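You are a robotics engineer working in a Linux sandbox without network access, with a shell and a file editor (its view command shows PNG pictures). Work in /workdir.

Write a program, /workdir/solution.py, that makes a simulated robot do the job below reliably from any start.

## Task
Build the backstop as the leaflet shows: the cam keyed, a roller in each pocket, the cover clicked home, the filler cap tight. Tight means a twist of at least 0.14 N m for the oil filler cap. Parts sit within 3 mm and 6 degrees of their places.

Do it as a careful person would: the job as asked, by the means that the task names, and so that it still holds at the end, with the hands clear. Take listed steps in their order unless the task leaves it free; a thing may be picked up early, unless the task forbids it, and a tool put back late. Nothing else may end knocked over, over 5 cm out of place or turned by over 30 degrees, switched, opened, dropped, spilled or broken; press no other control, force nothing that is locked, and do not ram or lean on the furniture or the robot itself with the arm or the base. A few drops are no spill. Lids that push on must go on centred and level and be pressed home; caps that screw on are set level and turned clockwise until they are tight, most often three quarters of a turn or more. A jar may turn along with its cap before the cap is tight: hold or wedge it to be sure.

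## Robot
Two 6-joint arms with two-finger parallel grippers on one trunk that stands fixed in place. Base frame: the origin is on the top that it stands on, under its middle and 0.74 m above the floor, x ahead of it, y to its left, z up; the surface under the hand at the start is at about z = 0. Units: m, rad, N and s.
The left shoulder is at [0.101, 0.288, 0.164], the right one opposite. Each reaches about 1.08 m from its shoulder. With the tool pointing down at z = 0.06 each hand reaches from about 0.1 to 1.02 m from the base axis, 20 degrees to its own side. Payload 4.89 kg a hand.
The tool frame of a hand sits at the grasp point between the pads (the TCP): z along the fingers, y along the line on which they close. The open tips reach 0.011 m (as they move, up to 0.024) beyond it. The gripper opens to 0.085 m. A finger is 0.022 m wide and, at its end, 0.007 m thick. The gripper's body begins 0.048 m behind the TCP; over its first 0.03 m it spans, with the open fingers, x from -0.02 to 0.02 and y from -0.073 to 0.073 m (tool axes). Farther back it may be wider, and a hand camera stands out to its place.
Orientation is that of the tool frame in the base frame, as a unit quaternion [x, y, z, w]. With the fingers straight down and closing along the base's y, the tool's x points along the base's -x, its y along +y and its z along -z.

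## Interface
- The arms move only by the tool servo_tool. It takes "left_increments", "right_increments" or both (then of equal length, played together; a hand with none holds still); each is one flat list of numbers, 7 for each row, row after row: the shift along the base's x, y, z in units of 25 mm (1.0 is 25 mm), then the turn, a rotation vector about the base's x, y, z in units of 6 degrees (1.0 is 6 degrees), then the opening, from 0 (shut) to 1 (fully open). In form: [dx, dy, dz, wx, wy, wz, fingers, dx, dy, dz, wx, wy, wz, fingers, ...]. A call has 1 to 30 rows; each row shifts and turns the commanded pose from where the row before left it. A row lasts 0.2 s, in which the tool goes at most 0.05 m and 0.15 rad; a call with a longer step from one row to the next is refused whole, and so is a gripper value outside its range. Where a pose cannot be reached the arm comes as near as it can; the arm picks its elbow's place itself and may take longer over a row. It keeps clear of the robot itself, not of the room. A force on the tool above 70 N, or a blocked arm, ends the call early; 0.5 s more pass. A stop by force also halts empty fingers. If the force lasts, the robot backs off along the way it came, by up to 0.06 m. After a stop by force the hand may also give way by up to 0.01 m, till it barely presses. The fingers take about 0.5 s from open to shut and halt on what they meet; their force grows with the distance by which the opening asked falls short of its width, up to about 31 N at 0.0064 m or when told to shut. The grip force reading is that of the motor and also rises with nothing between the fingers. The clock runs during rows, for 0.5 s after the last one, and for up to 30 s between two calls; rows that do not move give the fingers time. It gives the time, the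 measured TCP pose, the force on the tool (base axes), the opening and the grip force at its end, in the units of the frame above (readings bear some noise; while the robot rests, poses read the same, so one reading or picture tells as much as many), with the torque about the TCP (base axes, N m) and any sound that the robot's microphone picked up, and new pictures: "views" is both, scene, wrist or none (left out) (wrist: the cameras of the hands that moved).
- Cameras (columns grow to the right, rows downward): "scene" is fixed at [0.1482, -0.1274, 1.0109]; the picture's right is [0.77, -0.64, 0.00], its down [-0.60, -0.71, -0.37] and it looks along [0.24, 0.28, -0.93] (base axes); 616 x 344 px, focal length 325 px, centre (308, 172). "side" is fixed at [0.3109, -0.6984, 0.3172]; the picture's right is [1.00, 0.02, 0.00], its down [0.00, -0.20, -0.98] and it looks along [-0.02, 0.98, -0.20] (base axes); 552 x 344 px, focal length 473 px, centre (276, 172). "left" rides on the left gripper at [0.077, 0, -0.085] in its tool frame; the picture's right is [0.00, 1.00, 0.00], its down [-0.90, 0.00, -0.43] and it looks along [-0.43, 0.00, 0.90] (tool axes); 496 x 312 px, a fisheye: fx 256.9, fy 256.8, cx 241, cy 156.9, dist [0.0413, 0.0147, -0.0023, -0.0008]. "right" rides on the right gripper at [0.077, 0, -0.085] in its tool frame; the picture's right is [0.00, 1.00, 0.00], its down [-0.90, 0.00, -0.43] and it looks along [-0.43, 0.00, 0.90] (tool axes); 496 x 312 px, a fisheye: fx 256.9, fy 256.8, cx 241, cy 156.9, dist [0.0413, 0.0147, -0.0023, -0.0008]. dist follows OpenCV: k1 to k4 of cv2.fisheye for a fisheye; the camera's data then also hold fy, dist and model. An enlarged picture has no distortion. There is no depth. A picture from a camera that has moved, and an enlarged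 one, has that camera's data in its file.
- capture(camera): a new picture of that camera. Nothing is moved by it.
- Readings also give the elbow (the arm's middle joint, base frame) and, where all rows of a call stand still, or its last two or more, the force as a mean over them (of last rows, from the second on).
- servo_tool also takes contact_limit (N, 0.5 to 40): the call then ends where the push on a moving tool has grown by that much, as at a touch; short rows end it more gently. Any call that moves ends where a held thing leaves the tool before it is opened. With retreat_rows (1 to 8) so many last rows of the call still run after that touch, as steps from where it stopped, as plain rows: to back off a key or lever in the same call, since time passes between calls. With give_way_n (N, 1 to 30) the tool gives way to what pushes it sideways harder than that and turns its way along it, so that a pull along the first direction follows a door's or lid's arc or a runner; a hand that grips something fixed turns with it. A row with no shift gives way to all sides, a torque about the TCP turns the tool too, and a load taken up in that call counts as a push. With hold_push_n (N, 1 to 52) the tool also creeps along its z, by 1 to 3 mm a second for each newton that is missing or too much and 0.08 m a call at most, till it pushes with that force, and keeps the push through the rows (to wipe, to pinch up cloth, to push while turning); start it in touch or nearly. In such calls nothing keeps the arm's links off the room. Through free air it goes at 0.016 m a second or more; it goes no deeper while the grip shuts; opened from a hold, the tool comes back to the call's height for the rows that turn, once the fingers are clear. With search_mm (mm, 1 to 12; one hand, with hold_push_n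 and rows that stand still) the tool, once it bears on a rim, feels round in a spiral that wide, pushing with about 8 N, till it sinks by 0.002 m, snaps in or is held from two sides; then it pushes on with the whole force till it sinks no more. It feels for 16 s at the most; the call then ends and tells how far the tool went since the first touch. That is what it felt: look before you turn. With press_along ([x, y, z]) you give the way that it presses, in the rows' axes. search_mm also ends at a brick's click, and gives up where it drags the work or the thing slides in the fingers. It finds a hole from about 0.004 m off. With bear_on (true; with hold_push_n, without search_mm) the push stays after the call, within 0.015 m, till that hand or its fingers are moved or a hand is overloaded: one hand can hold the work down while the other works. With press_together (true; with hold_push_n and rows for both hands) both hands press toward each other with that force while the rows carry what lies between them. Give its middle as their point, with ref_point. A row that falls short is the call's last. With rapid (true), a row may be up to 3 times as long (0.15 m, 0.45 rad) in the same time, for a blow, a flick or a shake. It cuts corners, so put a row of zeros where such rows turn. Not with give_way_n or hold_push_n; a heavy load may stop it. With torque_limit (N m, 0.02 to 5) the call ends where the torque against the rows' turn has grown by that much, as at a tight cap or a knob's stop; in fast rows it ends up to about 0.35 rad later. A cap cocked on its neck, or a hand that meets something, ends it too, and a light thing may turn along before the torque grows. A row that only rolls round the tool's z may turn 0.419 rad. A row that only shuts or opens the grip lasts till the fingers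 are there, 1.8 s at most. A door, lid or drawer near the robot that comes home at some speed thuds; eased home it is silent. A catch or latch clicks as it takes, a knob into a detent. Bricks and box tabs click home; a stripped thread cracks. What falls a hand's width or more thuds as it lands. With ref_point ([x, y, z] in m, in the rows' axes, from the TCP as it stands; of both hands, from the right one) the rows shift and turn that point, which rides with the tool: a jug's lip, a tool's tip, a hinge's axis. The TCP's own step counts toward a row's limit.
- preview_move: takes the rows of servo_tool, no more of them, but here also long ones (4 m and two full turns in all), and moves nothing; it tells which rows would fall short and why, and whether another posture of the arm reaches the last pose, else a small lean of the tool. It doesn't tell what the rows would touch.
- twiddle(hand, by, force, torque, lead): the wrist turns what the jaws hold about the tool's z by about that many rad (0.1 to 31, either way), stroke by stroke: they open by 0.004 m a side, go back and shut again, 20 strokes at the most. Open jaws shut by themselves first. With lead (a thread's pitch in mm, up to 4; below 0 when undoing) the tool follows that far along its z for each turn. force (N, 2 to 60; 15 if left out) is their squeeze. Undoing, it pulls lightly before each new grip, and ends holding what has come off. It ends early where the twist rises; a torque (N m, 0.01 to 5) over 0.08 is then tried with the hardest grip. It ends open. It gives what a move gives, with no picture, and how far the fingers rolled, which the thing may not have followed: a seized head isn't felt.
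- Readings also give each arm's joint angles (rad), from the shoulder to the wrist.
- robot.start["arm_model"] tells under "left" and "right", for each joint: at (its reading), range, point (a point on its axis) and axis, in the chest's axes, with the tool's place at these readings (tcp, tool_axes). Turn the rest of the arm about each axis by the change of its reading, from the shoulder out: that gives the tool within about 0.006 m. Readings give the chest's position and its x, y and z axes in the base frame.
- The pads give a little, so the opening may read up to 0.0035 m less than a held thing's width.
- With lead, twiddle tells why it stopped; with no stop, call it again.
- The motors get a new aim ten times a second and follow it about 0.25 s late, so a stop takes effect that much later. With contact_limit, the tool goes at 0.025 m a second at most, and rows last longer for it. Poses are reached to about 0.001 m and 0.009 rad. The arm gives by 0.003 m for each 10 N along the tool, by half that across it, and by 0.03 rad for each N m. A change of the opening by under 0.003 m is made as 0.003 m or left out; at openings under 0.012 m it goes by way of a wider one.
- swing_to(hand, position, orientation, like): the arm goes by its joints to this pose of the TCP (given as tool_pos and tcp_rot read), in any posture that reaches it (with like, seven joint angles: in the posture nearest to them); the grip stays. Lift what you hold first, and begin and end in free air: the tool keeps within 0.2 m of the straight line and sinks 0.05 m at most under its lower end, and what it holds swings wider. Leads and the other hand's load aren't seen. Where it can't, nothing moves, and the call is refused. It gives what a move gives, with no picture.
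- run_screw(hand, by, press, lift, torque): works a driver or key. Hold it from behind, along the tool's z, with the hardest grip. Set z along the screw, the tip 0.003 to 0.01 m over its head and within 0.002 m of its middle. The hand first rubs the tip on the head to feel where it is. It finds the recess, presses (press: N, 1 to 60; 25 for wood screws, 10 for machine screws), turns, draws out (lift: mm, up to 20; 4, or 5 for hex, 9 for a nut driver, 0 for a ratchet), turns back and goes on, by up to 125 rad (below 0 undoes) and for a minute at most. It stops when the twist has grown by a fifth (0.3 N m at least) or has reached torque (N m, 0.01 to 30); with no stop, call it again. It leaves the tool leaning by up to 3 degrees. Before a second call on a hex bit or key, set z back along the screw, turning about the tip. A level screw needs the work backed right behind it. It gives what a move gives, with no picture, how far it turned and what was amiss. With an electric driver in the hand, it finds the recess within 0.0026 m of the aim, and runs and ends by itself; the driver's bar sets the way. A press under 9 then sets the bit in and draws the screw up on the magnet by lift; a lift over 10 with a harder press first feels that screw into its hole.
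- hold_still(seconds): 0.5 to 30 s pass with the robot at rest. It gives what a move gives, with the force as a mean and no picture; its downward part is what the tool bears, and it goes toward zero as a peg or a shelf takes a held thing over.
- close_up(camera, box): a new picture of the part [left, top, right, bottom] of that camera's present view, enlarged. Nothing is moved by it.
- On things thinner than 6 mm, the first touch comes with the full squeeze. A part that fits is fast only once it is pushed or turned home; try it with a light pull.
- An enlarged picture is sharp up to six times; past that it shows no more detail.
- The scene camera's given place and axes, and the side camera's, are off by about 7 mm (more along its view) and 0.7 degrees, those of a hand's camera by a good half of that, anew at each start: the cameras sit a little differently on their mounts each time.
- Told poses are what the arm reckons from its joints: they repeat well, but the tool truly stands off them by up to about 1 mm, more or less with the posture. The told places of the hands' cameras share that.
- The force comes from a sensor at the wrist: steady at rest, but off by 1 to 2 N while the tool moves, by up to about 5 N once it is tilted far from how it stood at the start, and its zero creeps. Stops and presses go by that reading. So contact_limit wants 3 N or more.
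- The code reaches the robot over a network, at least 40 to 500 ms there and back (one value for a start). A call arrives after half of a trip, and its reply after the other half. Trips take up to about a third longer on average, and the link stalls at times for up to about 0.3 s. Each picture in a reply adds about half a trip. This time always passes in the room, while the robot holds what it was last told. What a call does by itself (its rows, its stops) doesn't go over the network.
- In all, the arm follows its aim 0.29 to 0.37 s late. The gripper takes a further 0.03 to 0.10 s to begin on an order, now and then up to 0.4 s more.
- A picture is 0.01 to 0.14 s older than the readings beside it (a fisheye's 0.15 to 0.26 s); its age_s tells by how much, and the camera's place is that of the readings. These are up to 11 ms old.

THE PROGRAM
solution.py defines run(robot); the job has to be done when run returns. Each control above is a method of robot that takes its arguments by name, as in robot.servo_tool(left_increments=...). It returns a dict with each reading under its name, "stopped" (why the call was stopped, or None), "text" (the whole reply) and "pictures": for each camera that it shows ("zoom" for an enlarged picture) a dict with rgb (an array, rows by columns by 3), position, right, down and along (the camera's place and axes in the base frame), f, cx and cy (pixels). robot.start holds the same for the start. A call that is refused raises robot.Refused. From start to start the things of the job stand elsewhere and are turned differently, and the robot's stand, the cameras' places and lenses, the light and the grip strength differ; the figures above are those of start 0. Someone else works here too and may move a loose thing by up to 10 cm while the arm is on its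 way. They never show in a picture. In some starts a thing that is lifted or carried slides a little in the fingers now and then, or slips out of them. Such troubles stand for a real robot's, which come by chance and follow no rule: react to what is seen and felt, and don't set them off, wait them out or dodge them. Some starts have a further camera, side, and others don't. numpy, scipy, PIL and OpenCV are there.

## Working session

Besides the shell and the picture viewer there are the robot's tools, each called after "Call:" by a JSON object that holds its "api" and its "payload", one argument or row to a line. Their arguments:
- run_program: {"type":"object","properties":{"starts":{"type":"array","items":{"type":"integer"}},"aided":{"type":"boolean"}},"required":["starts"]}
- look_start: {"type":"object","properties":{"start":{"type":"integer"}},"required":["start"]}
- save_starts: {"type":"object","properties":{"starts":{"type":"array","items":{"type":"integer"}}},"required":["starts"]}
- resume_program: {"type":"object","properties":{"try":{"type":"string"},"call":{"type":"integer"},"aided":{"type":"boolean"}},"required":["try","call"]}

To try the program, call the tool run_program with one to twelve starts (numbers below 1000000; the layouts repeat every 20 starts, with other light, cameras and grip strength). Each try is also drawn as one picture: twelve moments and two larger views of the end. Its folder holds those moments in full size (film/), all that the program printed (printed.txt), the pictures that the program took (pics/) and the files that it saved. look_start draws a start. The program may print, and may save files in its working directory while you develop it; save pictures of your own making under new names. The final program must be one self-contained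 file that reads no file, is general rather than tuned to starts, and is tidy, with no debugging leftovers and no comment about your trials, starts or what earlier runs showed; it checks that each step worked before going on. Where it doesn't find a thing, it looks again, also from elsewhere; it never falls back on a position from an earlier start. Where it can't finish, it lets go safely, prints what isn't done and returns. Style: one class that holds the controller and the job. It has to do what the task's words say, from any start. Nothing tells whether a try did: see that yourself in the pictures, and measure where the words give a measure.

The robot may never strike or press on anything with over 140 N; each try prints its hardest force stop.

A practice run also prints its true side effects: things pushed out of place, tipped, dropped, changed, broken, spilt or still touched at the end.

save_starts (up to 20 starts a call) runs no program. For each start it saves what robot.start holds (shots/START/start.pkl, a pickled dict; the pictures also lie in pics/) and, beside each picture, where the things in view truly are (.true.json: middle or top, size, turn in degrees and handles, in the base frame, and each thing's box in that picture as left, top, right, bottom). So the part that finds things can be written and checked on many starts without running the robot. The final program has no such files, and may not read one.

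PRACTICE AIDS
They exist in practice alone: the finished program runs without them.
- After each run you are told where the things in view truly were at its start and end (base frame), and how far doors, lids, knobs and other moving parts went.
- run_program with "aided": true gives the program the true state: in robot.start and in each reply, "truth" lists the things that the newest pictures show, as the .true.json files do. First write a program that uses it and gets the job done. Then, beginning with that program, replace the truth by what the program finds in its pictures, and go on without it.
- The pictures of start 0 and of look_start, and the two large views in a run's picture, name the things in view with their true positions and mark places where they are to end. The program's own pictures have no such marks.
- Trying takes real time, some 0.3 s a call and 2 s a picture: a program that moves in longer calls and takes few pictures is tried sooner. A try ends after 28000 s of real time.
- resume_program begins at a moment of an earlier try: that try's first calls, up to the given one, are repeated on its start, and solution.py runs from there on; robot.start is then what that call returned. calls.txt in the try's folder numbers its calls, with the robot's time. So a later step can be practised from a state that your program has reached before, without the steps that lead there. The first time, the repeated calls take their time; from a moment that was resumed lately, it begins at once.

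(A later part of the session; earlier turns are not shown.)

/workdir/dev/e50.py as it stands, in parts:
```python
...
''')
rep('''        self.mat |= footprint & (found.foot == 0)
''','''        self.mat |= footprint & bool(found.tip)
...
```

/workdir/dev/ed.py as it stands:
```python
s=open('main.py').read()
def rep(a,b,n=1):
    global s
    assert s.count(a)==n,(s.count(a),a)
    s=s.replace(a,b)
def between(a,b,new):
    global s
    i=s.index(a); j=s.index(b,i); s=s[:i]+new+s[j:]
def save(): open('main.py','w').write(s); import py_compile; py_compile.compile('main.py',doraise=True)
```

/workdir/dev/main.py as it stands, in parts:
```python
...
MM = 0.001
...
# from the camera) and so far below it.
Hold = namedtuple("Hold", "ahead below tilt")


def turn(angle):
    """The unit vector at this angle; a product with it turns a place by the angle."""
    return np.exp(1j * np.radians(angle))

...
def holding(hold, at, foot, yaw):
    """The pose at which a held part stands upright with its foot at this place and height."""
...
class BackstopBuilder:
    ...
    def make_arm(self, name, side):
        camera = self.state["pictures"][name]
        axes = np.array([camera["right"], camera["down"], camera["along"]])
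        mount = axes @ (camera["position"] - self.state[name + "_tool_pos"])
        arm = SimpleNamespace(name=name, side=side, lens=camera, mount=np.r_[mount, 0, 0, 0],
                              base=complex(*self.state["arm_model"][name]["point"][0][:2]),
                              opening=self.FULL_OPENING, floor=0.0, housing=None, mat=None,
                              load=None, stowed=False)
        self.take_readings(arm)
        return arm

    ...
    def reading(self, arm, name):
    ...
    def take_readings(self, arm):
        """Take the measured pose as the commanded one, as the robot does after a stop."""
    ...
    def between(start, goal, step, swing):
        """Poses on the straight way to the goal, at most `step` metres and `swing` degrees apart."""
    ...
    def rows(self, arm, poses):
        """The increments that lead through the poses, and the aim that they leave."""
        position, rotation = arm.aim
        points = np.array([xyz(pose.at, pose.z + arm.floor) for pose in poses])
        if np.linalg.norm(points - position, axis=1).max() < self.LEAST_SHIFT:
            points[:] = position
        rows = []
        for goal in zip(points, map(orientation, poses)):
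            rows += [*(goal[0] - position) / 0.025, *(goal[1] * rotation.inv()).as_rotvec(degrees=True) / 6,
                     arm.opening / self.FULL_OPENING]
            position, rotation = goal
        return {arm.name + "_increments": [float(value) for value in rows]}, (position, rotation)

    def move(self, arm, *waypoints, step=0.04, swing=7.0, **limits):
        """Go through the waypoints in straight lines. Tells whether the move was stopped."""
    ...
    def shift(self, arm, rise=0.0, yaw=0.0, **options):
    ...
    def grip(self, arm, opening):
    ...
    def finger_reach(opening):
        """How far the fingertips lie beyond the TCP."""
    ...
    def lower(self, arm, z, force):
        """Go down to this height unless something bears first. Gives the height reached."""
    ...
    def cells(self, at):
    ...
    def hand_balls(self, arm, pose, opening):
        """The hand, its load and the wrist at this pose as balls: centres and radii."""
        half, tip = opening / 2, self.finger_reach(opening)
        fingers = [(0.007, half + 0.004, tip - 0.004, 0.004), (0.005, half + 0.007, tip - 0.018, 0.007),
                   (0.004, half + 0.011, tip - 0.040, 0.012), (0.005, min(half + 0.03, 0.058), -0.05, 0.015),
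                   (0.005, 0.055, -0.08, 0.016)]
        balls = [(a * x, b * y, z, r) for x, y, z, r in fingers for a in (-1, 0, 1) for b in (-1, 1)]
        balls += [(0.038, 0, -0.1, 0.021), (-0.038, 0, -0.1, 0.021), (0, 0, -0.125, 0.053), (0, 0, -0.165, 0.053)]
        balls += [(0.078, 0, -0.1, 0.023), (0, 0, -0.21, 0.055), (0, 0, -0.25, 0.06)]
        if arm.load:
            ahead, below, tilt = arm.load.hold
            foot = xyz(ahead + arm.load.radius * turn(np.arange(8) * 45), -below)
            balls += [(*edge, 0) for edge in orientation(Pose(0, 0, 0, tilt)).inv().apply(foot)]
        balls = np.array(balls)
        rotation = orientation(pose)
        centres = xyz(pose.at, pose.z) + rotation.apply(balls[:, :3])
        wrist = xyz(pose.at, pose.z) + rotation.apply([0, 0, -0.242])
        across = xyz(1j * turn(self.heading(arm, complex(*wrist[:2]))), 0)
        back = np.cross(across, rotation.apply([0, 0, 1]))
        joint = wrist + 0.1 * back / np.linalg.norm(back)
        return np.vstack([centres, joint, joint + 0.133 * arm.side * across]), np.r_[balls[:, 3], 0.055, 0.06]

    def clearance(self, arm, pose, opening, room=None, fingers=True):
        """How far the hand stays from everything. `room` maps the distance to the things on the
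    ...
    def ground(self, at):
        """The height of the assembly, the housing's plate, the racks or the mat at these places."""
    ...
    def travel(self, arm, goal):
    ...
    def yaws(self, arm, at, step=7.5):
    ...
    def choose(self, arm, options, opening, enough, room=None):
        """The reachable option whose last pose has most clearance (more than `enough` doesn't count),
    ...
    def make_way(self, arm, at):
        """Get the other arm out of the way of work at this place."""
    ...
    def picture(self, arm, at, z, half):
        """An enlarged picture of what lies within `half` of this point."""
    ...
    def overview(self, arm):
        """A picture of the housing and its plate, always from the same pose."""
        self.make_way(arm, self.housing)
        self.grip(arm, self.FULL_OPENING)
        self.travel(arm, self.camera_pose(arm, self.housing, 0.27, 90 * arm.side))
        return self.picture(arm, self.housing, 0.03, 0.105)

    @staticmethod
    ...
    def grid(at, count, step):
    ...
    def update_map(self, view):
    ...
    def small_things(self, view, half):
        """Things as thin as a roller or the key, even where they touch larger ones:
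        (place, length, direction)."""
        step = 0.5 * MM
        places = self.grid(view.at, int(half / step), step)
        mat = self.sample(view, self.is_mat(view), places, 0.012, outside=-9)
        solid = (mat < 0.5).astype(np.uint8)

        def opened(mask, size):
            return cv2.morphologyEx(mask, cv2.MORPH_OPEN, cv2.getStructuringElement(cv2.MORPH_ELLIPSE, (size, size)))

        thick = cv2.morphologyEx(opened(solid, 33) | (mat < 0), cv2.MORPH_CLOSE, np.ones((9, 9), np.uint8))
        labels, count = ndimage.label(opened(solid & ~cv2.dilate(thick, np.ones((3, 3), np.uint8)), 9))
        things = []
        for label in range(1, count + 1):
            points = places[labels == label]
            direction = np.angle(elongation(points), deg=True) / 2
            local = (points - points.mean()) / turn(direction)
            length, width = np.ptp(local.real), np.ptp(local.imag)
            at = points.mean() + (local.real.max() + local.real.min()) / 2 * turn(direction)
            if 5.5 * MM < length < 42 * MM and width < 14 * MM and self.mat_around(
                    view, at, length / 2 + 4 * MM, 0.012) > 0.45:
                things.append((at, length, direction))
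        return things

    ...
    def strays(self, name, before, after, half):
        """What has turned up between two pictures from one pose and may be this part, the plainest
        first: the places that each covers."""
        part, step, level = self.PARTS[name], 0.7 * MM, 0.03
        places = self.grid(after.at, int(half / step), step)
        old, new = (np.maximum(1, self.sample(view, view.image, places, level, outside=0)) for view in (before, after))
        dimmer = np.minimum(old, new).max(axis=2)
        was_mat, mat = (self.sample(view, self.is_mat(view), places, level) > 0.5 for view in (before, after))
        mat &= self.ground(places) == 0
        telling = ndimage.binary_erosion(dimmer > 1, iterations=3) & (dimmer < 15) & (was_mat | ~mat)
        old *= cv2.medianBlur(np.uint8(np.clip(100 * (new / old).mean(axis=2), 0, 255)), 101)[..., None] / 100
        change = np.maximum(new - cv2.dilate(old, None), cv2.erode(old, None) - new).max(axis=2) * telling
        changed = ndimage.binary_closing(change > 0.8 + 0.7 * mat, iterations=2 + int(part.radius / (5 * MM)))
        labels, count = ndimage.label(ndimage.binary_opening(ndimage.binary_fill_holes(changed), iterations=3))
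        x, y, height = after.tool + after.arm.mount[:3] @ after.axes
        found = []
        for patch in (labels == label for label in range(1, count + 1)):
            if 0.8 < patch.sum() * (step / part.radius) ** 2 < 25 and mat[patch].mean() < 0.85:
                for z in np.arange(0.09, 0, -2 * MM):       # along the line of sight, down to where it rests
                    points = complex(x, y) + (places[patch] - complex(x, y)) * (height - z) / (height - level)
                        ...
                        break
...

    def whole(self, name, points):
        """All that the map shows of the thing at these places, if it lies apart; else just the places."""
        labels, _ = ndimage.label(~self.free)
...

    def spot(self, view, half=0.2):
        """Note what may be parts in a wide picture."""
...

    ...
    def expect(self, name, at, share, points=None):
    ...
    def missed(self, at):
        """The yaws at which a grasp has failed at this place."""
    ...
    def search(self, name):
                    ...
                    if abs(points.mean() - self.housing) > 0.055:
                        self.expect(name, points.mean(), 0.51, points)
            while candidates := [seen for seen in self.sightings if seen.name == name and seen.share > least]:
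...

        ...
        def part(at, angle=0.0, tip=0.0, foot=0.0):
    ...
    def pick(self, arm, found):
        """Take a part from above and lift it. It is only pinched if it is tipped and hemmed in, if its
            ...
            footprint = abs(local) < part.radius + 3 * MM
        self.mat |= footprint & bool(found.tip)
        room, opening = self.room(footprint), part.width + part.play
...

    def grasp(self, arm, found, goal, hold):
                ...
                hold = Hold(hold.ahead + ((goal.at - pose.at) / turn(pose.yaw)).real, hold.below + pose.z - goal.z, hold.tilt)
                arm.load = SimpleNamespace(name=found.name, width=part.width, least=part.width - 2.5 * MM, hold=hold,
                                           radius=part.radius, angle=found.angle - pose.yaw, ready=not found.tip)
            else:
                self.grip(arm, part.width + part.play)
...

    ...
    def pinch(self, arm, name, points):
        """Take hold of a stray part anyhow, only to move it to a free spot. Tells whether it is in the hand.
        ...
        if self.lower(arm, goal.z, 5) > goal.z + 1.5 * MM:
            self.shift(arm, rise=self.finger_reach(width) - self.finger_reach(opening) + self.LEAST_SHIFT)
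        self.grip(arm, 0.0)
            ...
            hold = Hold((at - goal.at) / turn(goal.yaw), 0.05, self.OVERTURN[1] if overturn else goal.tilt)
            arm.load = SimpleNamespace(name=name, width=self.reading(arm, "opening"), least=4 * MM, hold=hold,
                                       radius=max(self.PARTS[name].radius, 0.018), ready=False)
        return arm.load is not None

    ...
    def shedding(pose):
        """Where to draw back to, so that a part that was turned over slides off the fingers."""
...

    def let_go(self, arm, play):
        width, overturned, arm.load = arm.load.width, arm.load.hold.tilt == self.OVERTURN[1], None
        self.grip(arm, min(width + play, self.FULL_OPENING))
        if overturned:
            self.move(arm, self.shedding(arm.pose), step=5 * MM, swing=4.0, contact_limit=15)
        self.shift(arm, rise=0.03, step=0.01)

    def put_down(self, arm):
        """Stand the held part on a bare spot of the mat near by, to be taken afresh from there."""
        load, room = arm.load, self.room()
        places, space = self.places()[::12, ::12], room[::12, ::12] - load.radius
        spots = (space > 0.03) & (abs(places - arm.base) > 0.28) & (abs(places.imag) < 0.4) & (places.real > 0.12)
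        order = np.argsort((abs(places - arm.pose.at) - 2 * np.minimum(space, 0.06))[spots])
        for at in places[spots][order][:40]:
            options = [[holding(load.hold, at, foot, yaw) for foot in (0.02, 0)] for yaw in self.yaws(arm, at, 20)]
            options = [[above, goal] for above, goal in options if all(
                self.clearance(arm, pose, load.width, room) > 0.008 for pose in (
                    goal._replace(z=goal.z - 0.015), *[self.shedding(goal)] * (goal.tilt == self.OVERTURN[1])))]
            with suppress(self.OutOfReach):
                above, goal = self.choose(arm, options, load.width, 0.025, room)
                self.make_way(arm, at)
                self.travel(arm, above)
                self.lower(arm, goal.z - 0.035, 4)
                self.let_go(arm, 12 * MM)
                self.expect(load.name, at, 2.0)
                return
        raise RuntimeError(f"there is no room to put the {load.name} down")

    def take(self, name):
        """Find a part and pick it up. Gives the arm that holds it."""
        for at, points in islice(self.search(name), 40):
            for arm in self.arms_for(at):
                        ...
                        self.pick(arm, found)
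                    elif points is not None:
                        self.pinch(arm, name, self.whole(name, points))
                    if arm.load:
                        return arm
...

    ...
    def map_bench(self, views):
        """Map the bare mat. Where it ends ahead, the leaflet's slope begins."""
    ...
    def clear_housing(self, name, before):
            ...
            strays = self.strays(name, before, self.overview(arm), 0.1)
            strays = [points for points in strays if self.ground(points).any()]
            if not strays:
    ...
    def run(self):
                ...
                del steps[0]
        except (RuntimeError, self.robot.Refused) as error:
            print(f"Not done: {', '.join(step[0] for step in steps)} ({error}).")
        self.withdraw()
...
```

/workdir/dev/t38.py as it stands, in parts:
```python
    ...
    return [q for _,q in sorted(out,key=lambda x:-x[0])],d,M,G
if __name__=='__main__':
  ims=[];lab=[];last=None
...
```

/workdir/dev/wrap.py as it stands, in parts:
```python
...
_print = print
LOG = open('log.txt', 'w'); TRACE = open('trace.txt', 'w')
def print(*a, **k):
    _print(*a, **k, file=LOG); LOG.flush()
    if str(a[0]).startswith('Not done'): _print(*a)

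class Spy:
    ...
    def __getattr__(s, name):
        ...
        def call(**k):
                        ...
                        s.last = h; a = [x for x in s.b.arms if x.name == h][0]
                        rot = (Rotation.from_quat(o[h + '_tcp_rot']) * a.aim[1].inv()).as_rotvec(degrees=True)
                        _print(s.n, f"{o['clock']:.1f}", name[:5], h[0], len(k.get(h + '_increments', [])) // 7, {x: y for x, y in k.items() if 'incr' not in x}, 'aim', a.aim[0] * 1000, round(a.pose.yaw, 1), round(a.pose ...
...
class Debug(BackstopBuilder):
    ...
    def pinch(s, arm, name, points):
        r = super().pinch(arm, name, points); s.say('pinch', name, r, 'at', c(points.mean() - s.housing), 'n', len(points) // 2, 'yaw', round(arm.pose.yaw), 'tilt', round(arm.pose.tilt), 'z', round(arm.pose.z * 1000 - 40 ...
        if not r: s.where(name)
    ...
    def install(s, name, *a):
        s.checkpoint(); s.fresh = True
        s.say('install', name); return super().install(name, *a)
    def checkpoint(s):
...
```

View /workdir/dev/o.png

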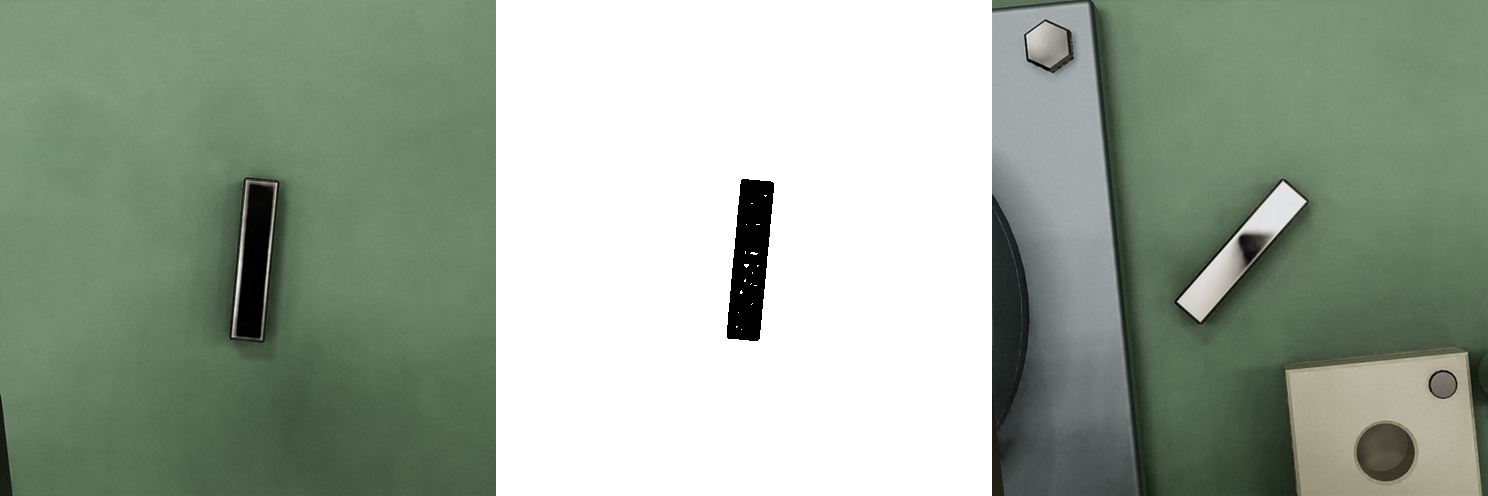

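```bash
cd /workdir/dev; cat > e54.py <<'E'
exec(open('ed.py').read())
rep("solid = (mat < 0.5).astype(np.uint8)","solid = cv2.medianBlur(np.uint8(mat < 0.5), 5)")
rep('''                   (0.004, half + 0.011, tip - 0.040, 0.012), (0.005, min(half + 0.03, 0.058), -0.05, 0.015),
                   (0.005, 0.055, -0.08, 0.016)]''','''                   (0.004, half + 0.011, tip - 0.040, 0.012), (0.008, min(half + 0.024, 0.058), -0.03, 0.012),
                   (0.005, min(half + 0.03, 0.058), -0.05, 0.015), (0.005, 0.055, -0.08, 0.016)]''')
rep("if 0.8 < patch.sum() * (step / part.radius) ** 2 < 25 and mat[patch].mean() < 0.85:",
    "if max(45 * MM ** 2, 0.8 * part.radius ** 2) < patch.sum() * step ** 2 < 25 * part.radius ** 2 and mat[patch].mean() < 0.85:")
rep("self.expect(name, points.mean(), 0.51, points)","self.expect(name, points.mean(), 0.95 if self.lies_on_mat(points) else 0.51, points)")
between("    def whole(self, name, points):","    def spot(self",'''    def lies_on_mat(self, points):
        return np.mean(self.ground(points) == 0) > 0.7

    def whole(self, name, points):
        """These places of a stray cam or cover, together with what else the map shows of it."""
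        covered = ndimage.binary_opening(~self.free & (self.ground(self.places()) == 0), iterations=2)
        covered[self.cells(points)] = True
        labels, _ = ndimage.label(covered)
        patch = labels == labels[self.cells(points[len(points) // 2])]
        return self.places()[patch] if patch.sum() < (2.1 * self.PARTS[name].radius / self.CELL) ** 2 else points

''')
rep('''        at = points.mean()
        overturn = name in ("cam", "cover") and (len(self.missed(at)) + (np.mean(self.ground(points) > 0) < 0.05)) % 2
''','''        overturn = False
        if name in ("cam", "cover"):
            points = self.whole(name, points)
            overturn = (len(self.missed(points.mean())) + self.lies_on_mat(points)) % 2 == 1
        at = points.mean()
''')
rep("self.shift(arm, rise=self.finger_reach(width) - self.finger_reach(opening) + self.LEAST_SHIFT)",
    "self.shift(arm, rise=self.finger_reach(width) - self.finger_reach(opening) + self.LEAST_SHIFT + width / 30)")
rep('''                    elif points is not None:
                        self.pinch(arm, name, self.whole(name, points))
''','''                    elif points is not None and self.free[self.cells(points)].mean() < 0.7:
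                        self.pinch(arm, name, points)
''')
rep("self.mat |= footprint & bool(found.tip)","self.mat |= footprint & (found.foot == 0)")
rep('''        return self.picture(arm, self.housing, 0.03, 0.105)
''','''        view = self.picture(arm, self.housing, 0.03, 0.105)
        self.update_map(view)
        return view
''')
rep("strays = [points for points in strays if self.ground(points).any()]","strays = [points for points in strays if not self.lies_on_mat(points)]")
between("    def let_go(self, arm, play):","    def take(self, name):",'''    def let_go(self, arm, play):
        load, arm.load = arm.load, None
        self.grip(arm, min(load.width + play, self.FULL_OPENING))
        if load.overturned:
            self.move(arm, self.shedding(arm.pose), step=5 * MM, swing=4.0, contact_limit=15)
        self.shift(arm, rise=0.03, step=0.01)

    def put_down(self, arm):
        """Stand the held part on a bare spot of the mat near by, to be taken afresh from there."""
        def clear(pose):
            return self.clearance(arm, pose, load.width, room) > 0.008

        load, room = arm.load, self.room()
        places, space = self.places()[::12, ::12], room[::12, ::12] - load.radius
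        spots = (space > 0.03) & (abs(places - arm.base) > 0.28) & (abs(places.imag) < 0.4) & (places.real > 0.12)
        order = np.argsort((abs(places - arm.pose.at) - 2 * np.minimum(space, 0.06))[spots])
        for at in places[spots][order][:60]:
            goals = [holding(load.hold, at, 0, yaw) for yaw in self.yaws(arm, at, 20)]
            options = [[goal._replace(z=goal.z + 0.02), goal] for goal in goals if clear(goal._replace(z=goal.z - 0.015))
                       and (not load.overturned or clear(self.shedding(goal)))]
            with suppress(self.OutOfReach):
                above, goal = self.choose(arm, options, load.width, 0.025, room)
                self.make_way(arm, at)
                self.travel(arm, above)
                self.lower(arm, goal.z - 0.035, 4)
                self.let_go(arm, 12 * MM)
                self.expect(load.name, at, 2.0)
                return
        raise RuntimeError(f"there is no room to put the {load.name} down")

''')
rep('''                arm.load = SimpleNamespace(name=found.name, width=part.width, least=part.width - 2.5 * MM, hold=hold,
                                           radius=part.radius, angle=found.angle - pose.yaw, ready=not found.tip)
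''','''                arm.load = Load(found.name, part.width, part.width - 2.5 * MM, part.radius, hold,
                                ready=not found.tip, angle=found.angle - pose.yaw)
''')
rep('''            arm.load = SimpleNamespace(name=name, width=self.reading(arm, "opening"), least=4 * MM, hold=hold,
                                       radius=max(self.PARTS[name].radius, 0.018), ready=False)
''','''            radius = max(self.PARTS[name].radius, 0.018)
            arm.load = Load(name, self.reading(arm, "opening"), 4 * MM, radius, hold, overturned=overturn)
''')
rep('''Hold = namedtuple("Hold", "ahead below tilt")
''','''Hold = namedtuple("Hold", "ahead below tilt")

# A part in the fingers. It is lost when they close to less than `least`, and `ready` if it can be put in
# as it is held; `angle` is its own, counted from the tool's yaw.
Load = namedtuple("Load", "name width least radius hold ready angle overturned", defaults=(False, 0.0, False))
''')
rep("        except (RuntimeError, self.robot.Refused) as error:\n","        except Exception as error:\n")
save()
E
python e54.py
python - <<'E'
s=open('wrap.py').read()
s=s.replace("    if str(a[0]).startswith('Not done'): _print(*a)","    if str(a[0]).startswith('Not done'): _print(*a); _print(traceback.format_exc()[-900:], file=LOG); LOG.flush()")
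s=s.replace("'n', len(points) // 2,","'n', len(points),")
s=s.replace("        s.checkpoint(); s.fresh = True","        s.fresh = True")
open('wrap.py','w').write(s)
E
cat > mock.py <<'E'
"""kinematic mock: smoke-test the motion code"""
from off2 import *
class Mock:
    class Refused(Exception): pass
    def __init__(s,b): s.b=b; s.st=dict(b.state,stopped=None,text=''); s.width=0.012; s.n=0
    def servo_tool(s,**k):
        s.n+=1
        for h in ('left','right'):
            if h+'_increments' in k:
                rows=np.array(k[h+'_increments']).reshape(-1,7); assert len(rows)<=30 and np.isfinite(rows).all()
                assert (np.linalg.norm(rows[:,:3],axis=1)<=2).all() and rows[:,6].max()<=1 and rows[:,6].min()>=0,rows
                p=np.array(s.st[h+'_tool_pos']); r=Rotation.from_quat(s.st[h+'_tcp_rot'])
                for x in rows: p=p+x[:3]*.025; r=Rotation.from_rotvec(x[3:6]*6,degrees=True)*r
                s.st=dict(s.st,**{h+'_tool_pos':p,h+'_tcp_rot':r.as_quat(),h+'_opening':max(rows[-1,6]*.085,s.width)})
        return s.st
    def hold_still(s,**k): return s.st
    def preview_move(s,**k): return dict(text='')
def bench(run):
    b,V=load(run); W=[v for v in V if v.tag=='survey'][:6]; b.map_bench(W)
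    for v in W: b.first_views[v.arm.name,v.at]=v
    b.robot=Mock(b); b.state=b.robot.st
    for a in b.arms: b.take_readings(a)
    return b,V
if __name__=='__main__':
    for run in ('042_start430','042_start435'):
        b,V=bench(run)
        for name,tip in (('roller',90.),('key',90.),('cap',90.),('cap',41.),('cap',100.),('cam',0.),('cover',0.)):
            arm=b.arms[1]; b.robot.width=b.PARTS[name].width; t=time.time()
            b.pick(arm,SimpleNamespace(name=name,at=0.3-0.3j,angle=30.,tip=tip,foot=0.)); ld=arm.load; b.put_down(arm); print(name,tip,np.round(b.sightings[-1].at,3),round(arm.pose.tilt),round(time.time()-t,1))
        for name in ('cam','cover','roller'):
            r=b.PARTS[name].radius; g=b.grid(0.3-0.3j,60,0.0007); pts=g[abs(g-(0.3-0.3j))<r]
            for k in range(2):
                t=time.time(); b.misses=[(0.3-0.3j,0)]*k; b.pinch(arm,name,pts); o=arm.load.overturned; b.put_down(arm); print(name,o,np.round(b.sightings[-1].at,3),round(time.time()-t,1))
E
python mock.py; python -m pyflakes main.py
```

```text
roller 90.0 (0.356-0.34j) 0 0.2
key 90.0 (0.356-0.34j) 0 0.2
cap 90.0 (0.356-0.34j) 55 0.1
cap 41.0 (0.356-0.34j) 46 0.1
cap 100.0 (0.356-0.34j) 0 0.1
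cam 0.0 (0.356-0.364j) 0 0.1
cover 0.0 (0.38-0.364j) 0 0.1
cam True (0.356-0.364j) 0.1
cam False (0.356-0.364j) 0.1
cover True (0.38-0.364j) 0.1
cover False (0.356-0.364j) 0.1
roller False (0.356-0.34j) 0.1
roller False (0.356-0.34j) 0.1
roller 90.0 (0.38-0.292j) 0 0.1
key 90.0 (0.356-0.268j) -30 0.1
cap 90.0 (0.38-0.292j) 0 0.1
cap 41.0 (0.38-0.292j) 0 0.1
cap 100.0 (0.38-0.292j) 0 0.1
cam 0.0 (0.38-0.292j) 0 0.1
cover 0.0 (0.38-0.292j) 0 0.1
cam True (0.38-0.292j) 0.1
cam False (0.38-0.292j) 0.1
cover True (0.404-0.34j) 0.1
cover False (0.404-0.34j) 0.1
roller False (0.38-0.292j) 0.1
roller False (0.38-0.292j) 0.1
python3.13: No module named pyflakes
```

```bash
cd /workdir/dev; ls; wc -l main.py; cat mk.sh; cat lg.sh; cat wrap.py
```

```text
__pycache__
a.png
b.png
base.py
base2.py
c.png
cal0.npy
cals.pkl
cbase.py
collect.py
dshow.py
e10.py
e11.py
e12.py
e13.py
e2.py
e3.py
e4.py
e5.py
e50.py
e51.py
e52.py
e53.py
e54.py
e6.py
e7.py
e8.py
e9.py
ed.py
edit1.py
edit2.py
edit3.py
fit1.py
geo.py
l2.sh
lg.sh
m2.py
m3.py
m4.py
main.py
main_v1.py
main_v2.py
main_v3.py
main_v4.py
main_v5.py
mk.sh
mock.py
mont.py
o.png
off.py
off2.py
res.py
show.py
small.pkl
strays.py
t1.py
t2.py
t20.py
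t21.py
t22.py
t23.py
t24.py
t25.py
t26.py
t27.py
t28.py
t29.py
t3.py
t30.py
t31.pkl
t31.py
t32.py
t33.py
t34.py
t35.py
t36.py
t37.py
t38.py
t39.py
t4.py
t40.py
t41.py
t42.py
t43.py
t44.py
t45.py
t46.py
t47.py
t48.py
t5.py
tr.py
vis.py
wrap.py
x1.py
x2.py
x3.py
x4.py
x5.py
x6.py
x7.py
x8.py
x9.py
x_cap.py
1263 main.py
#!/bin/bash
# mk.sh ['extra python']
cd /workdir; cat dev/main.py dev/wrap.py > solution.py; echo "$1" >> solution.py; python -m py_compile solution.py && echo built
#!/bin/bash
# lg.sh run start... : the log without routine lines
r=$1; shift; for s in "$@"; do echo "== $s"; grep -v "preview\|checkpoint\|calib\|keyway\|screw\|left the tool\|heard\|torque grew\|insert True\|sees \|inspect.*-> (\|INJECT\| press " /workdir/runs/${r}_start$s/log.txt | awk '/truth/{ if (seen[$0]++) next } {print}' | sed -e 's/^\[\([0-9]*\)\] t=[0-9]* /\1 /' -e 's/from housing //' -e 's/clutch //' -e 's/ yaw [-0-9.]*//' -e 's/\([0-9]\)\.[0-9]\([,)]\)/\1\2/g' -e 's/inspect \(left\|right\) [a-z]* \(.*\) -> None/no\2/' -e 's/pick [a-z]* True tilt \([-0-9]*\).*/got t\1/' -e 's/put_down \([^ ]*\).*tilt \([-0-9]*\).*/down\1t\2/' -e 's/ *truth [a-z ]*/=/' -e 's/DROPPED.*/DROP/' | cut -c1-100 | tr '\n' '|' | sed 's/|[0-9]* install/\ninstall/g' | cut -c1-${W:-900}; echo; done


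import pickle, time, traceback, zlib, base64
RESUME = None
INJECT = {}
WHERE = (0.0, 1.0)
def SCRIPT(b): b.run()
np.set_printoptions(precision=2, suppress=True, linewidth=200)
_print = print
LOG = open('log.txt', 'w'); TRACE = open('trace.txt', 'w')
def print(*a, **k):
    _print(*a, **k, file=LOG); LOG.flush()
    if str(a[0]).startswith('Not done'): _print(*a); _print(traceback.format_exc()[-900:], file=LOG); LOG.flush()

class Spy:
    def __init__(s, robot):
        s.r = robot; s.start = robot.start; s.Refused = robot.Refused; s.n = 0; s.truth = None; s.last = 'left'; s.drop = None; s.rng = np.random.default_rng(int(robot.start['pictures']['left']['rgb'].sum()))
    def __getattr__(s, name):
        f = getattr(s.r, name)
        def call(**k):
            s.n += 1
            if name == 'servo_tool' and s.drop:
                arm, goal, left = s.drop; key = arm.name + '_increments'
                if key in k and arm.load:
                    rows = np.array(k[key]).reshape(-1, 7); p = np.array(s.b.state[arm.name + '_tool_pos']) + np.cumsum(rows[:, :3], 0) * 0.025
                    near = np.nonzero(abs(p[:, 0] + 1j * p[:, 1] - goal) <= left)[0]
                    if len(near):
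                        i = max(0, near[0] - 1); rows = np.vstack([rows, np.zeros((5, 7))])[:min(30, i + 7)]
                        rows[i:i + 4, 6] = (arm.load.width + 0.006) / 0.085; k[key] = [float(x) for x in rows.ravel()]; s.drop = None
                        print(f'   [{s.n}] INJECT {arm.load.name} at', c(complex(*p[near[0], :2]) - s.b.housing), 'from housing, z', round(p[near[0], 2] * 1000))
                        o = f(**k); o = s.r.servo_tool(**{key: [0.0] * 28}); s.n += 1; o['stopped'] = 'injected'; return o
            o = f(**k)
            if name not in ('preview_move', 'close_up', 'capture'):
                for h in ('left', 'right'):
                    if h + '_increments' in k or (name != 'servo_tool' and h == s.last):
                        s.last = h; a = [x for x in s.b.arms if x.name == h][0]
                        rot = (Rotation.from_quat(o[h + '_tcp_rot']) * a.aim[1].inv()).as_rotvec(degrees=True)
                        _print(s.n, f"{o['clock']:.1f}", name[:5], h[0], len(k.get(h + '_increments', [])) // 7, {x: y for x, y in k.items() if 'incr' not in x}, 'aim', a.aim[0] * 1000, round(a.pose.yaw, 1), round(a.pose.tilt, 1),
                               'err', (np.array(o[h + '_tool_pos']) - a.aim[0]) * 1000, rot, 'F', o[h + '_ft_force'], 'T', o[h + '_torque'], 'o', o[h + '_opening'], 'STOP' if o['stopped'] else '', file=TRACE); TRACE.flush()
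            if o.get('truth'): s.truth = o['truth']
            if o.get('stopped') and 'as much as was asked' not in o['stopped']: print(f"   [{s.n}] {o.get('clock')} STOP {name}: {str(o['stopped'])[:90]}")
            for line in o['text'].split('\n'):
                if 'heard' in line: print(f"   [{s.n}] {line[:150]}")
            if name == 'preview_move' and 'fall short' in o['text']: print(f"   [{s.n}] preview: {o['text'][:160]!r}")
            return o
        return call

def c(z): return f"({z.real*1000:.1f},{z.imag*1000:.1f})"

class Debug(BackstopBuilder):
    views = []; tag = ''; fresh = False
    def say(s, *a): print(f"[{s.robot.n}] t={s.state['clock']:.0f}", *a)
    def make_view(s, arm, shot, tool, at):
        v = BackstopBuilder.make_view(arm, shot, tool, at)
        s.views.append(dict(shot, hand=arm.name, tool_pos=tool, at=at, mount=arm.mount.copy(), floor=arm.floor, mat=arm.mat, tag=s.tag, n=s.robot.n,
                            housing=arm.housing, hold=arm.load and tuple(arm.load.hold), pose=tuple(s.measured(arm)), keyway=s.keyway, truth=s.robot.truth, opening=float(s.reading(arm, 'opening'))))
        return v
    def calibrate(s, arm):
        s.tag = 'housing'; m = arm.mount.copy(); v = super().calibrate(arm)
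        s.say('calib', arm.name, (arm.mount - m) * 1000, c(arm.housing), round(arm.floor * 1000, 2)); return v
    def wide_look(s, *a):
        s.tag = 'survey'; return super().wide_look(*a)
    def get_bearings(s):
        super().get_bearings(); s.say('keyway', round(s.keyway, 2), [(x.name, c(x.at), round(float(x.share), 2)) for x in s.sightings if x.share > .5])
    def inspect(s, arm, name, at):
        s.tag = name; f = super().inspect(arm, name, at); s.tag = name + '_after'
        s.say('inspect', arm.name, name, c(at), '->', f and (c(f.at), round(float(f.angle), 1), f.tip, f.foot)); return f
    def pick(s, arm, found):
        r = super().pick(arm, found); s.say('pick', found.name, r, 'yaw', round(arm.pose.yaw), 'tilt', round(arm.pose.tilt), 'open', s.reading(arm, 'opening')); return r
    def pinch(s, arm, name, points):
        r = super().pinch(arm, name, points); s.say('pinch', name, r, 'at', c(points.mean() - s.housing), 'n', len(points), 'yaw', round(arm.pose.yaw), 'tilt', round(arm.pose.tilt), 'z', round(arm.pose.z * 1000 - 40), 'open', s.reading(arm, 'opening'))
        if not r: s.where(name)
        return r
    def overview(s, arm):
        old, s.tag = s.tag, 'overview'; v = super().overview(arm); s.tag = old; return v
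    def put_down(s, arm):
        h = arm.load.hold; super().put_down(arm); s.say('put_down', c(s.sightings[-1].at), 'tcp z', round(arm.pose.z * 1000 - 30), 'yaw', round(arm.pose.yaw), 'tilt', round(arm.pose.tilt), 'foot', round((arm.pose.z - 0.03 - h.below) * 1000, 1))
    def press(s, arm, *a):
        r = super().press(arm, *a); s.say('press', round(a[2] * 1000, 1), a[3], 'proud', round(r * 1000, 1)); return r
    def fit(s, *a):
        s.last_fit = r = super().fit(*a); return r
    def sees(s, arm, outline, foot, at, *a):
        s.last_fit = None; r = super().sees(arm, outline, foot, at, *a); f = s.last_fit
        s.say('sees', r, f and (c(f[0] - at), round(float(f[1]), 1), round(float(f[2]), 2))); return r
    def tighten(s, arm, zero):
        y = arm.pose.yaw; r = super().tighten(arm, zero); s.say('tighten', round(r, 3), round(y - arm.pose.yaw), s.reading(arm, 'torque')[2], s.reading(arm, 'ft_force')); return r
    def screw(s, arm):
        p = s.measured(arm); r = super().screw(arm); q = s.measured(arm); s.say('screw', r, round(p.z * 1000, 1), round((p.z - q.z) * 1000, 1), round(p.yaw - arm.pose.yaw), s.reading(arm, 'torque')[2]); return r
    def move(s, arm, *a, **k):
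        name = arm.load and arm.load.name
        try: return super().move(arm, *a, **k)
        except s.Dropped: s.say('DROPPED at', c(s.measured(arm).at), round(s.measured(arm).z * 1000)); s.where(name); raise
    def where(s, name):
        s.robot.hold_still(seconds=2.0); T = {}
        for cam in ('scene', s.at_work.name):
            for t in s.robot.capture(camera=cam).get('truth') or []: T[t['name'], tuple(t['centre'])] = t
        for t in T.values():
            if name + ' ' in t['name'] + ' ' and (name != 'roller' or t['tilt'] > 3 or abs(complex(*t['centre'][:2]) - s.housing) < 0.09 and abs(t['centre'][2] - 0.031) > 0.002):
                d = complex(*t['centre'][:2]) - s.housing
                print('      truth', t['name'], 'from housing', c(d), 'r', round(abs(d) * 1000), 'z', t['centre'][2], 'tilt', t['tilt'], 'yaw', t['yaw'])
    def insert(s, arm, *a, **k):
        spy = s.robot
        if s.fresh and spy.rng.random() < INJECT.get(arm.load.name, 0):
            way = abs(arm.pose.at - a[0]); spy.drop = arm, a[0] - arm.load.hold.ahead * turn(a[1]), (0.002 + way * spy.rng.uniform(*WHERE) if WHERE[1] > 0.5 else spy.rng.uniform(*WHERE))
        s.fresh = False
        r = super().insert(arm, *a, **k); s.say('insert', r, 'foot', round((s.measured(arm).z - arm.load.hold.below) * 1000, 1), 'open', s.reading(arm, 'opening'), 'F', s.reading(arm, 'ft_force')); return r
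    def install(s, name, *a):
        s.fresh = True
        s.say('install', name); return super().install(name, *a)
    def checkpoint(s):
        d = {k: v for k, v in s.__dict__.items() if k not in ('robot', 'state', 'at_work', 'first_views')}
        d['arms'] = [SimpleNamespace(**dict(vars(a), pose=tuple(a.pose), lens=dict(a.lens, rgb=np.zeros_like(a.lens['rgb'])))) for a in s.arms]
        try: pickle.dump(d, open(f'state_{s.robot.n}.pkl', 'wb'))
        except Exception as e: print('no checkpoint', e)
    def snap(s, arm, tag):
        old, s.tag = s.tag, tag; p = s.measured(arm)
        s.picture(arm, p.at + arm.load.hold.ahead * turn(p.yaw), p.z - arm.load.hold.below + 0.02, 0.045); s.tag = old

def run(robot):
    spy = Spy(robot)
    if RESUME:
        b = Debug.__new__(Debug); b.robot = spy; b.state = robot.start; b.__dict__.update(pickle.loads(zlib.decompress(base64.b64decode(RESUME)))); spy.n = RESUME_N
        for a in b.arms: a.pose = Pose(*a.pose)
        b.at_work = b.arms[0]; b.latched = getattr(b, 'latched', False); b.first_views = {}
    else:
        b = Debug(spy)
    spy.b = b
    try:
        SCRIPT(b)
    except Exception:
        print(traceback.format_exc()); _print(traceback.format_exc()[-90:])
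    finally:
        b.say('end'); pickle.dump(dict(views=b.views), open('data.pkl', 'wb'))
```

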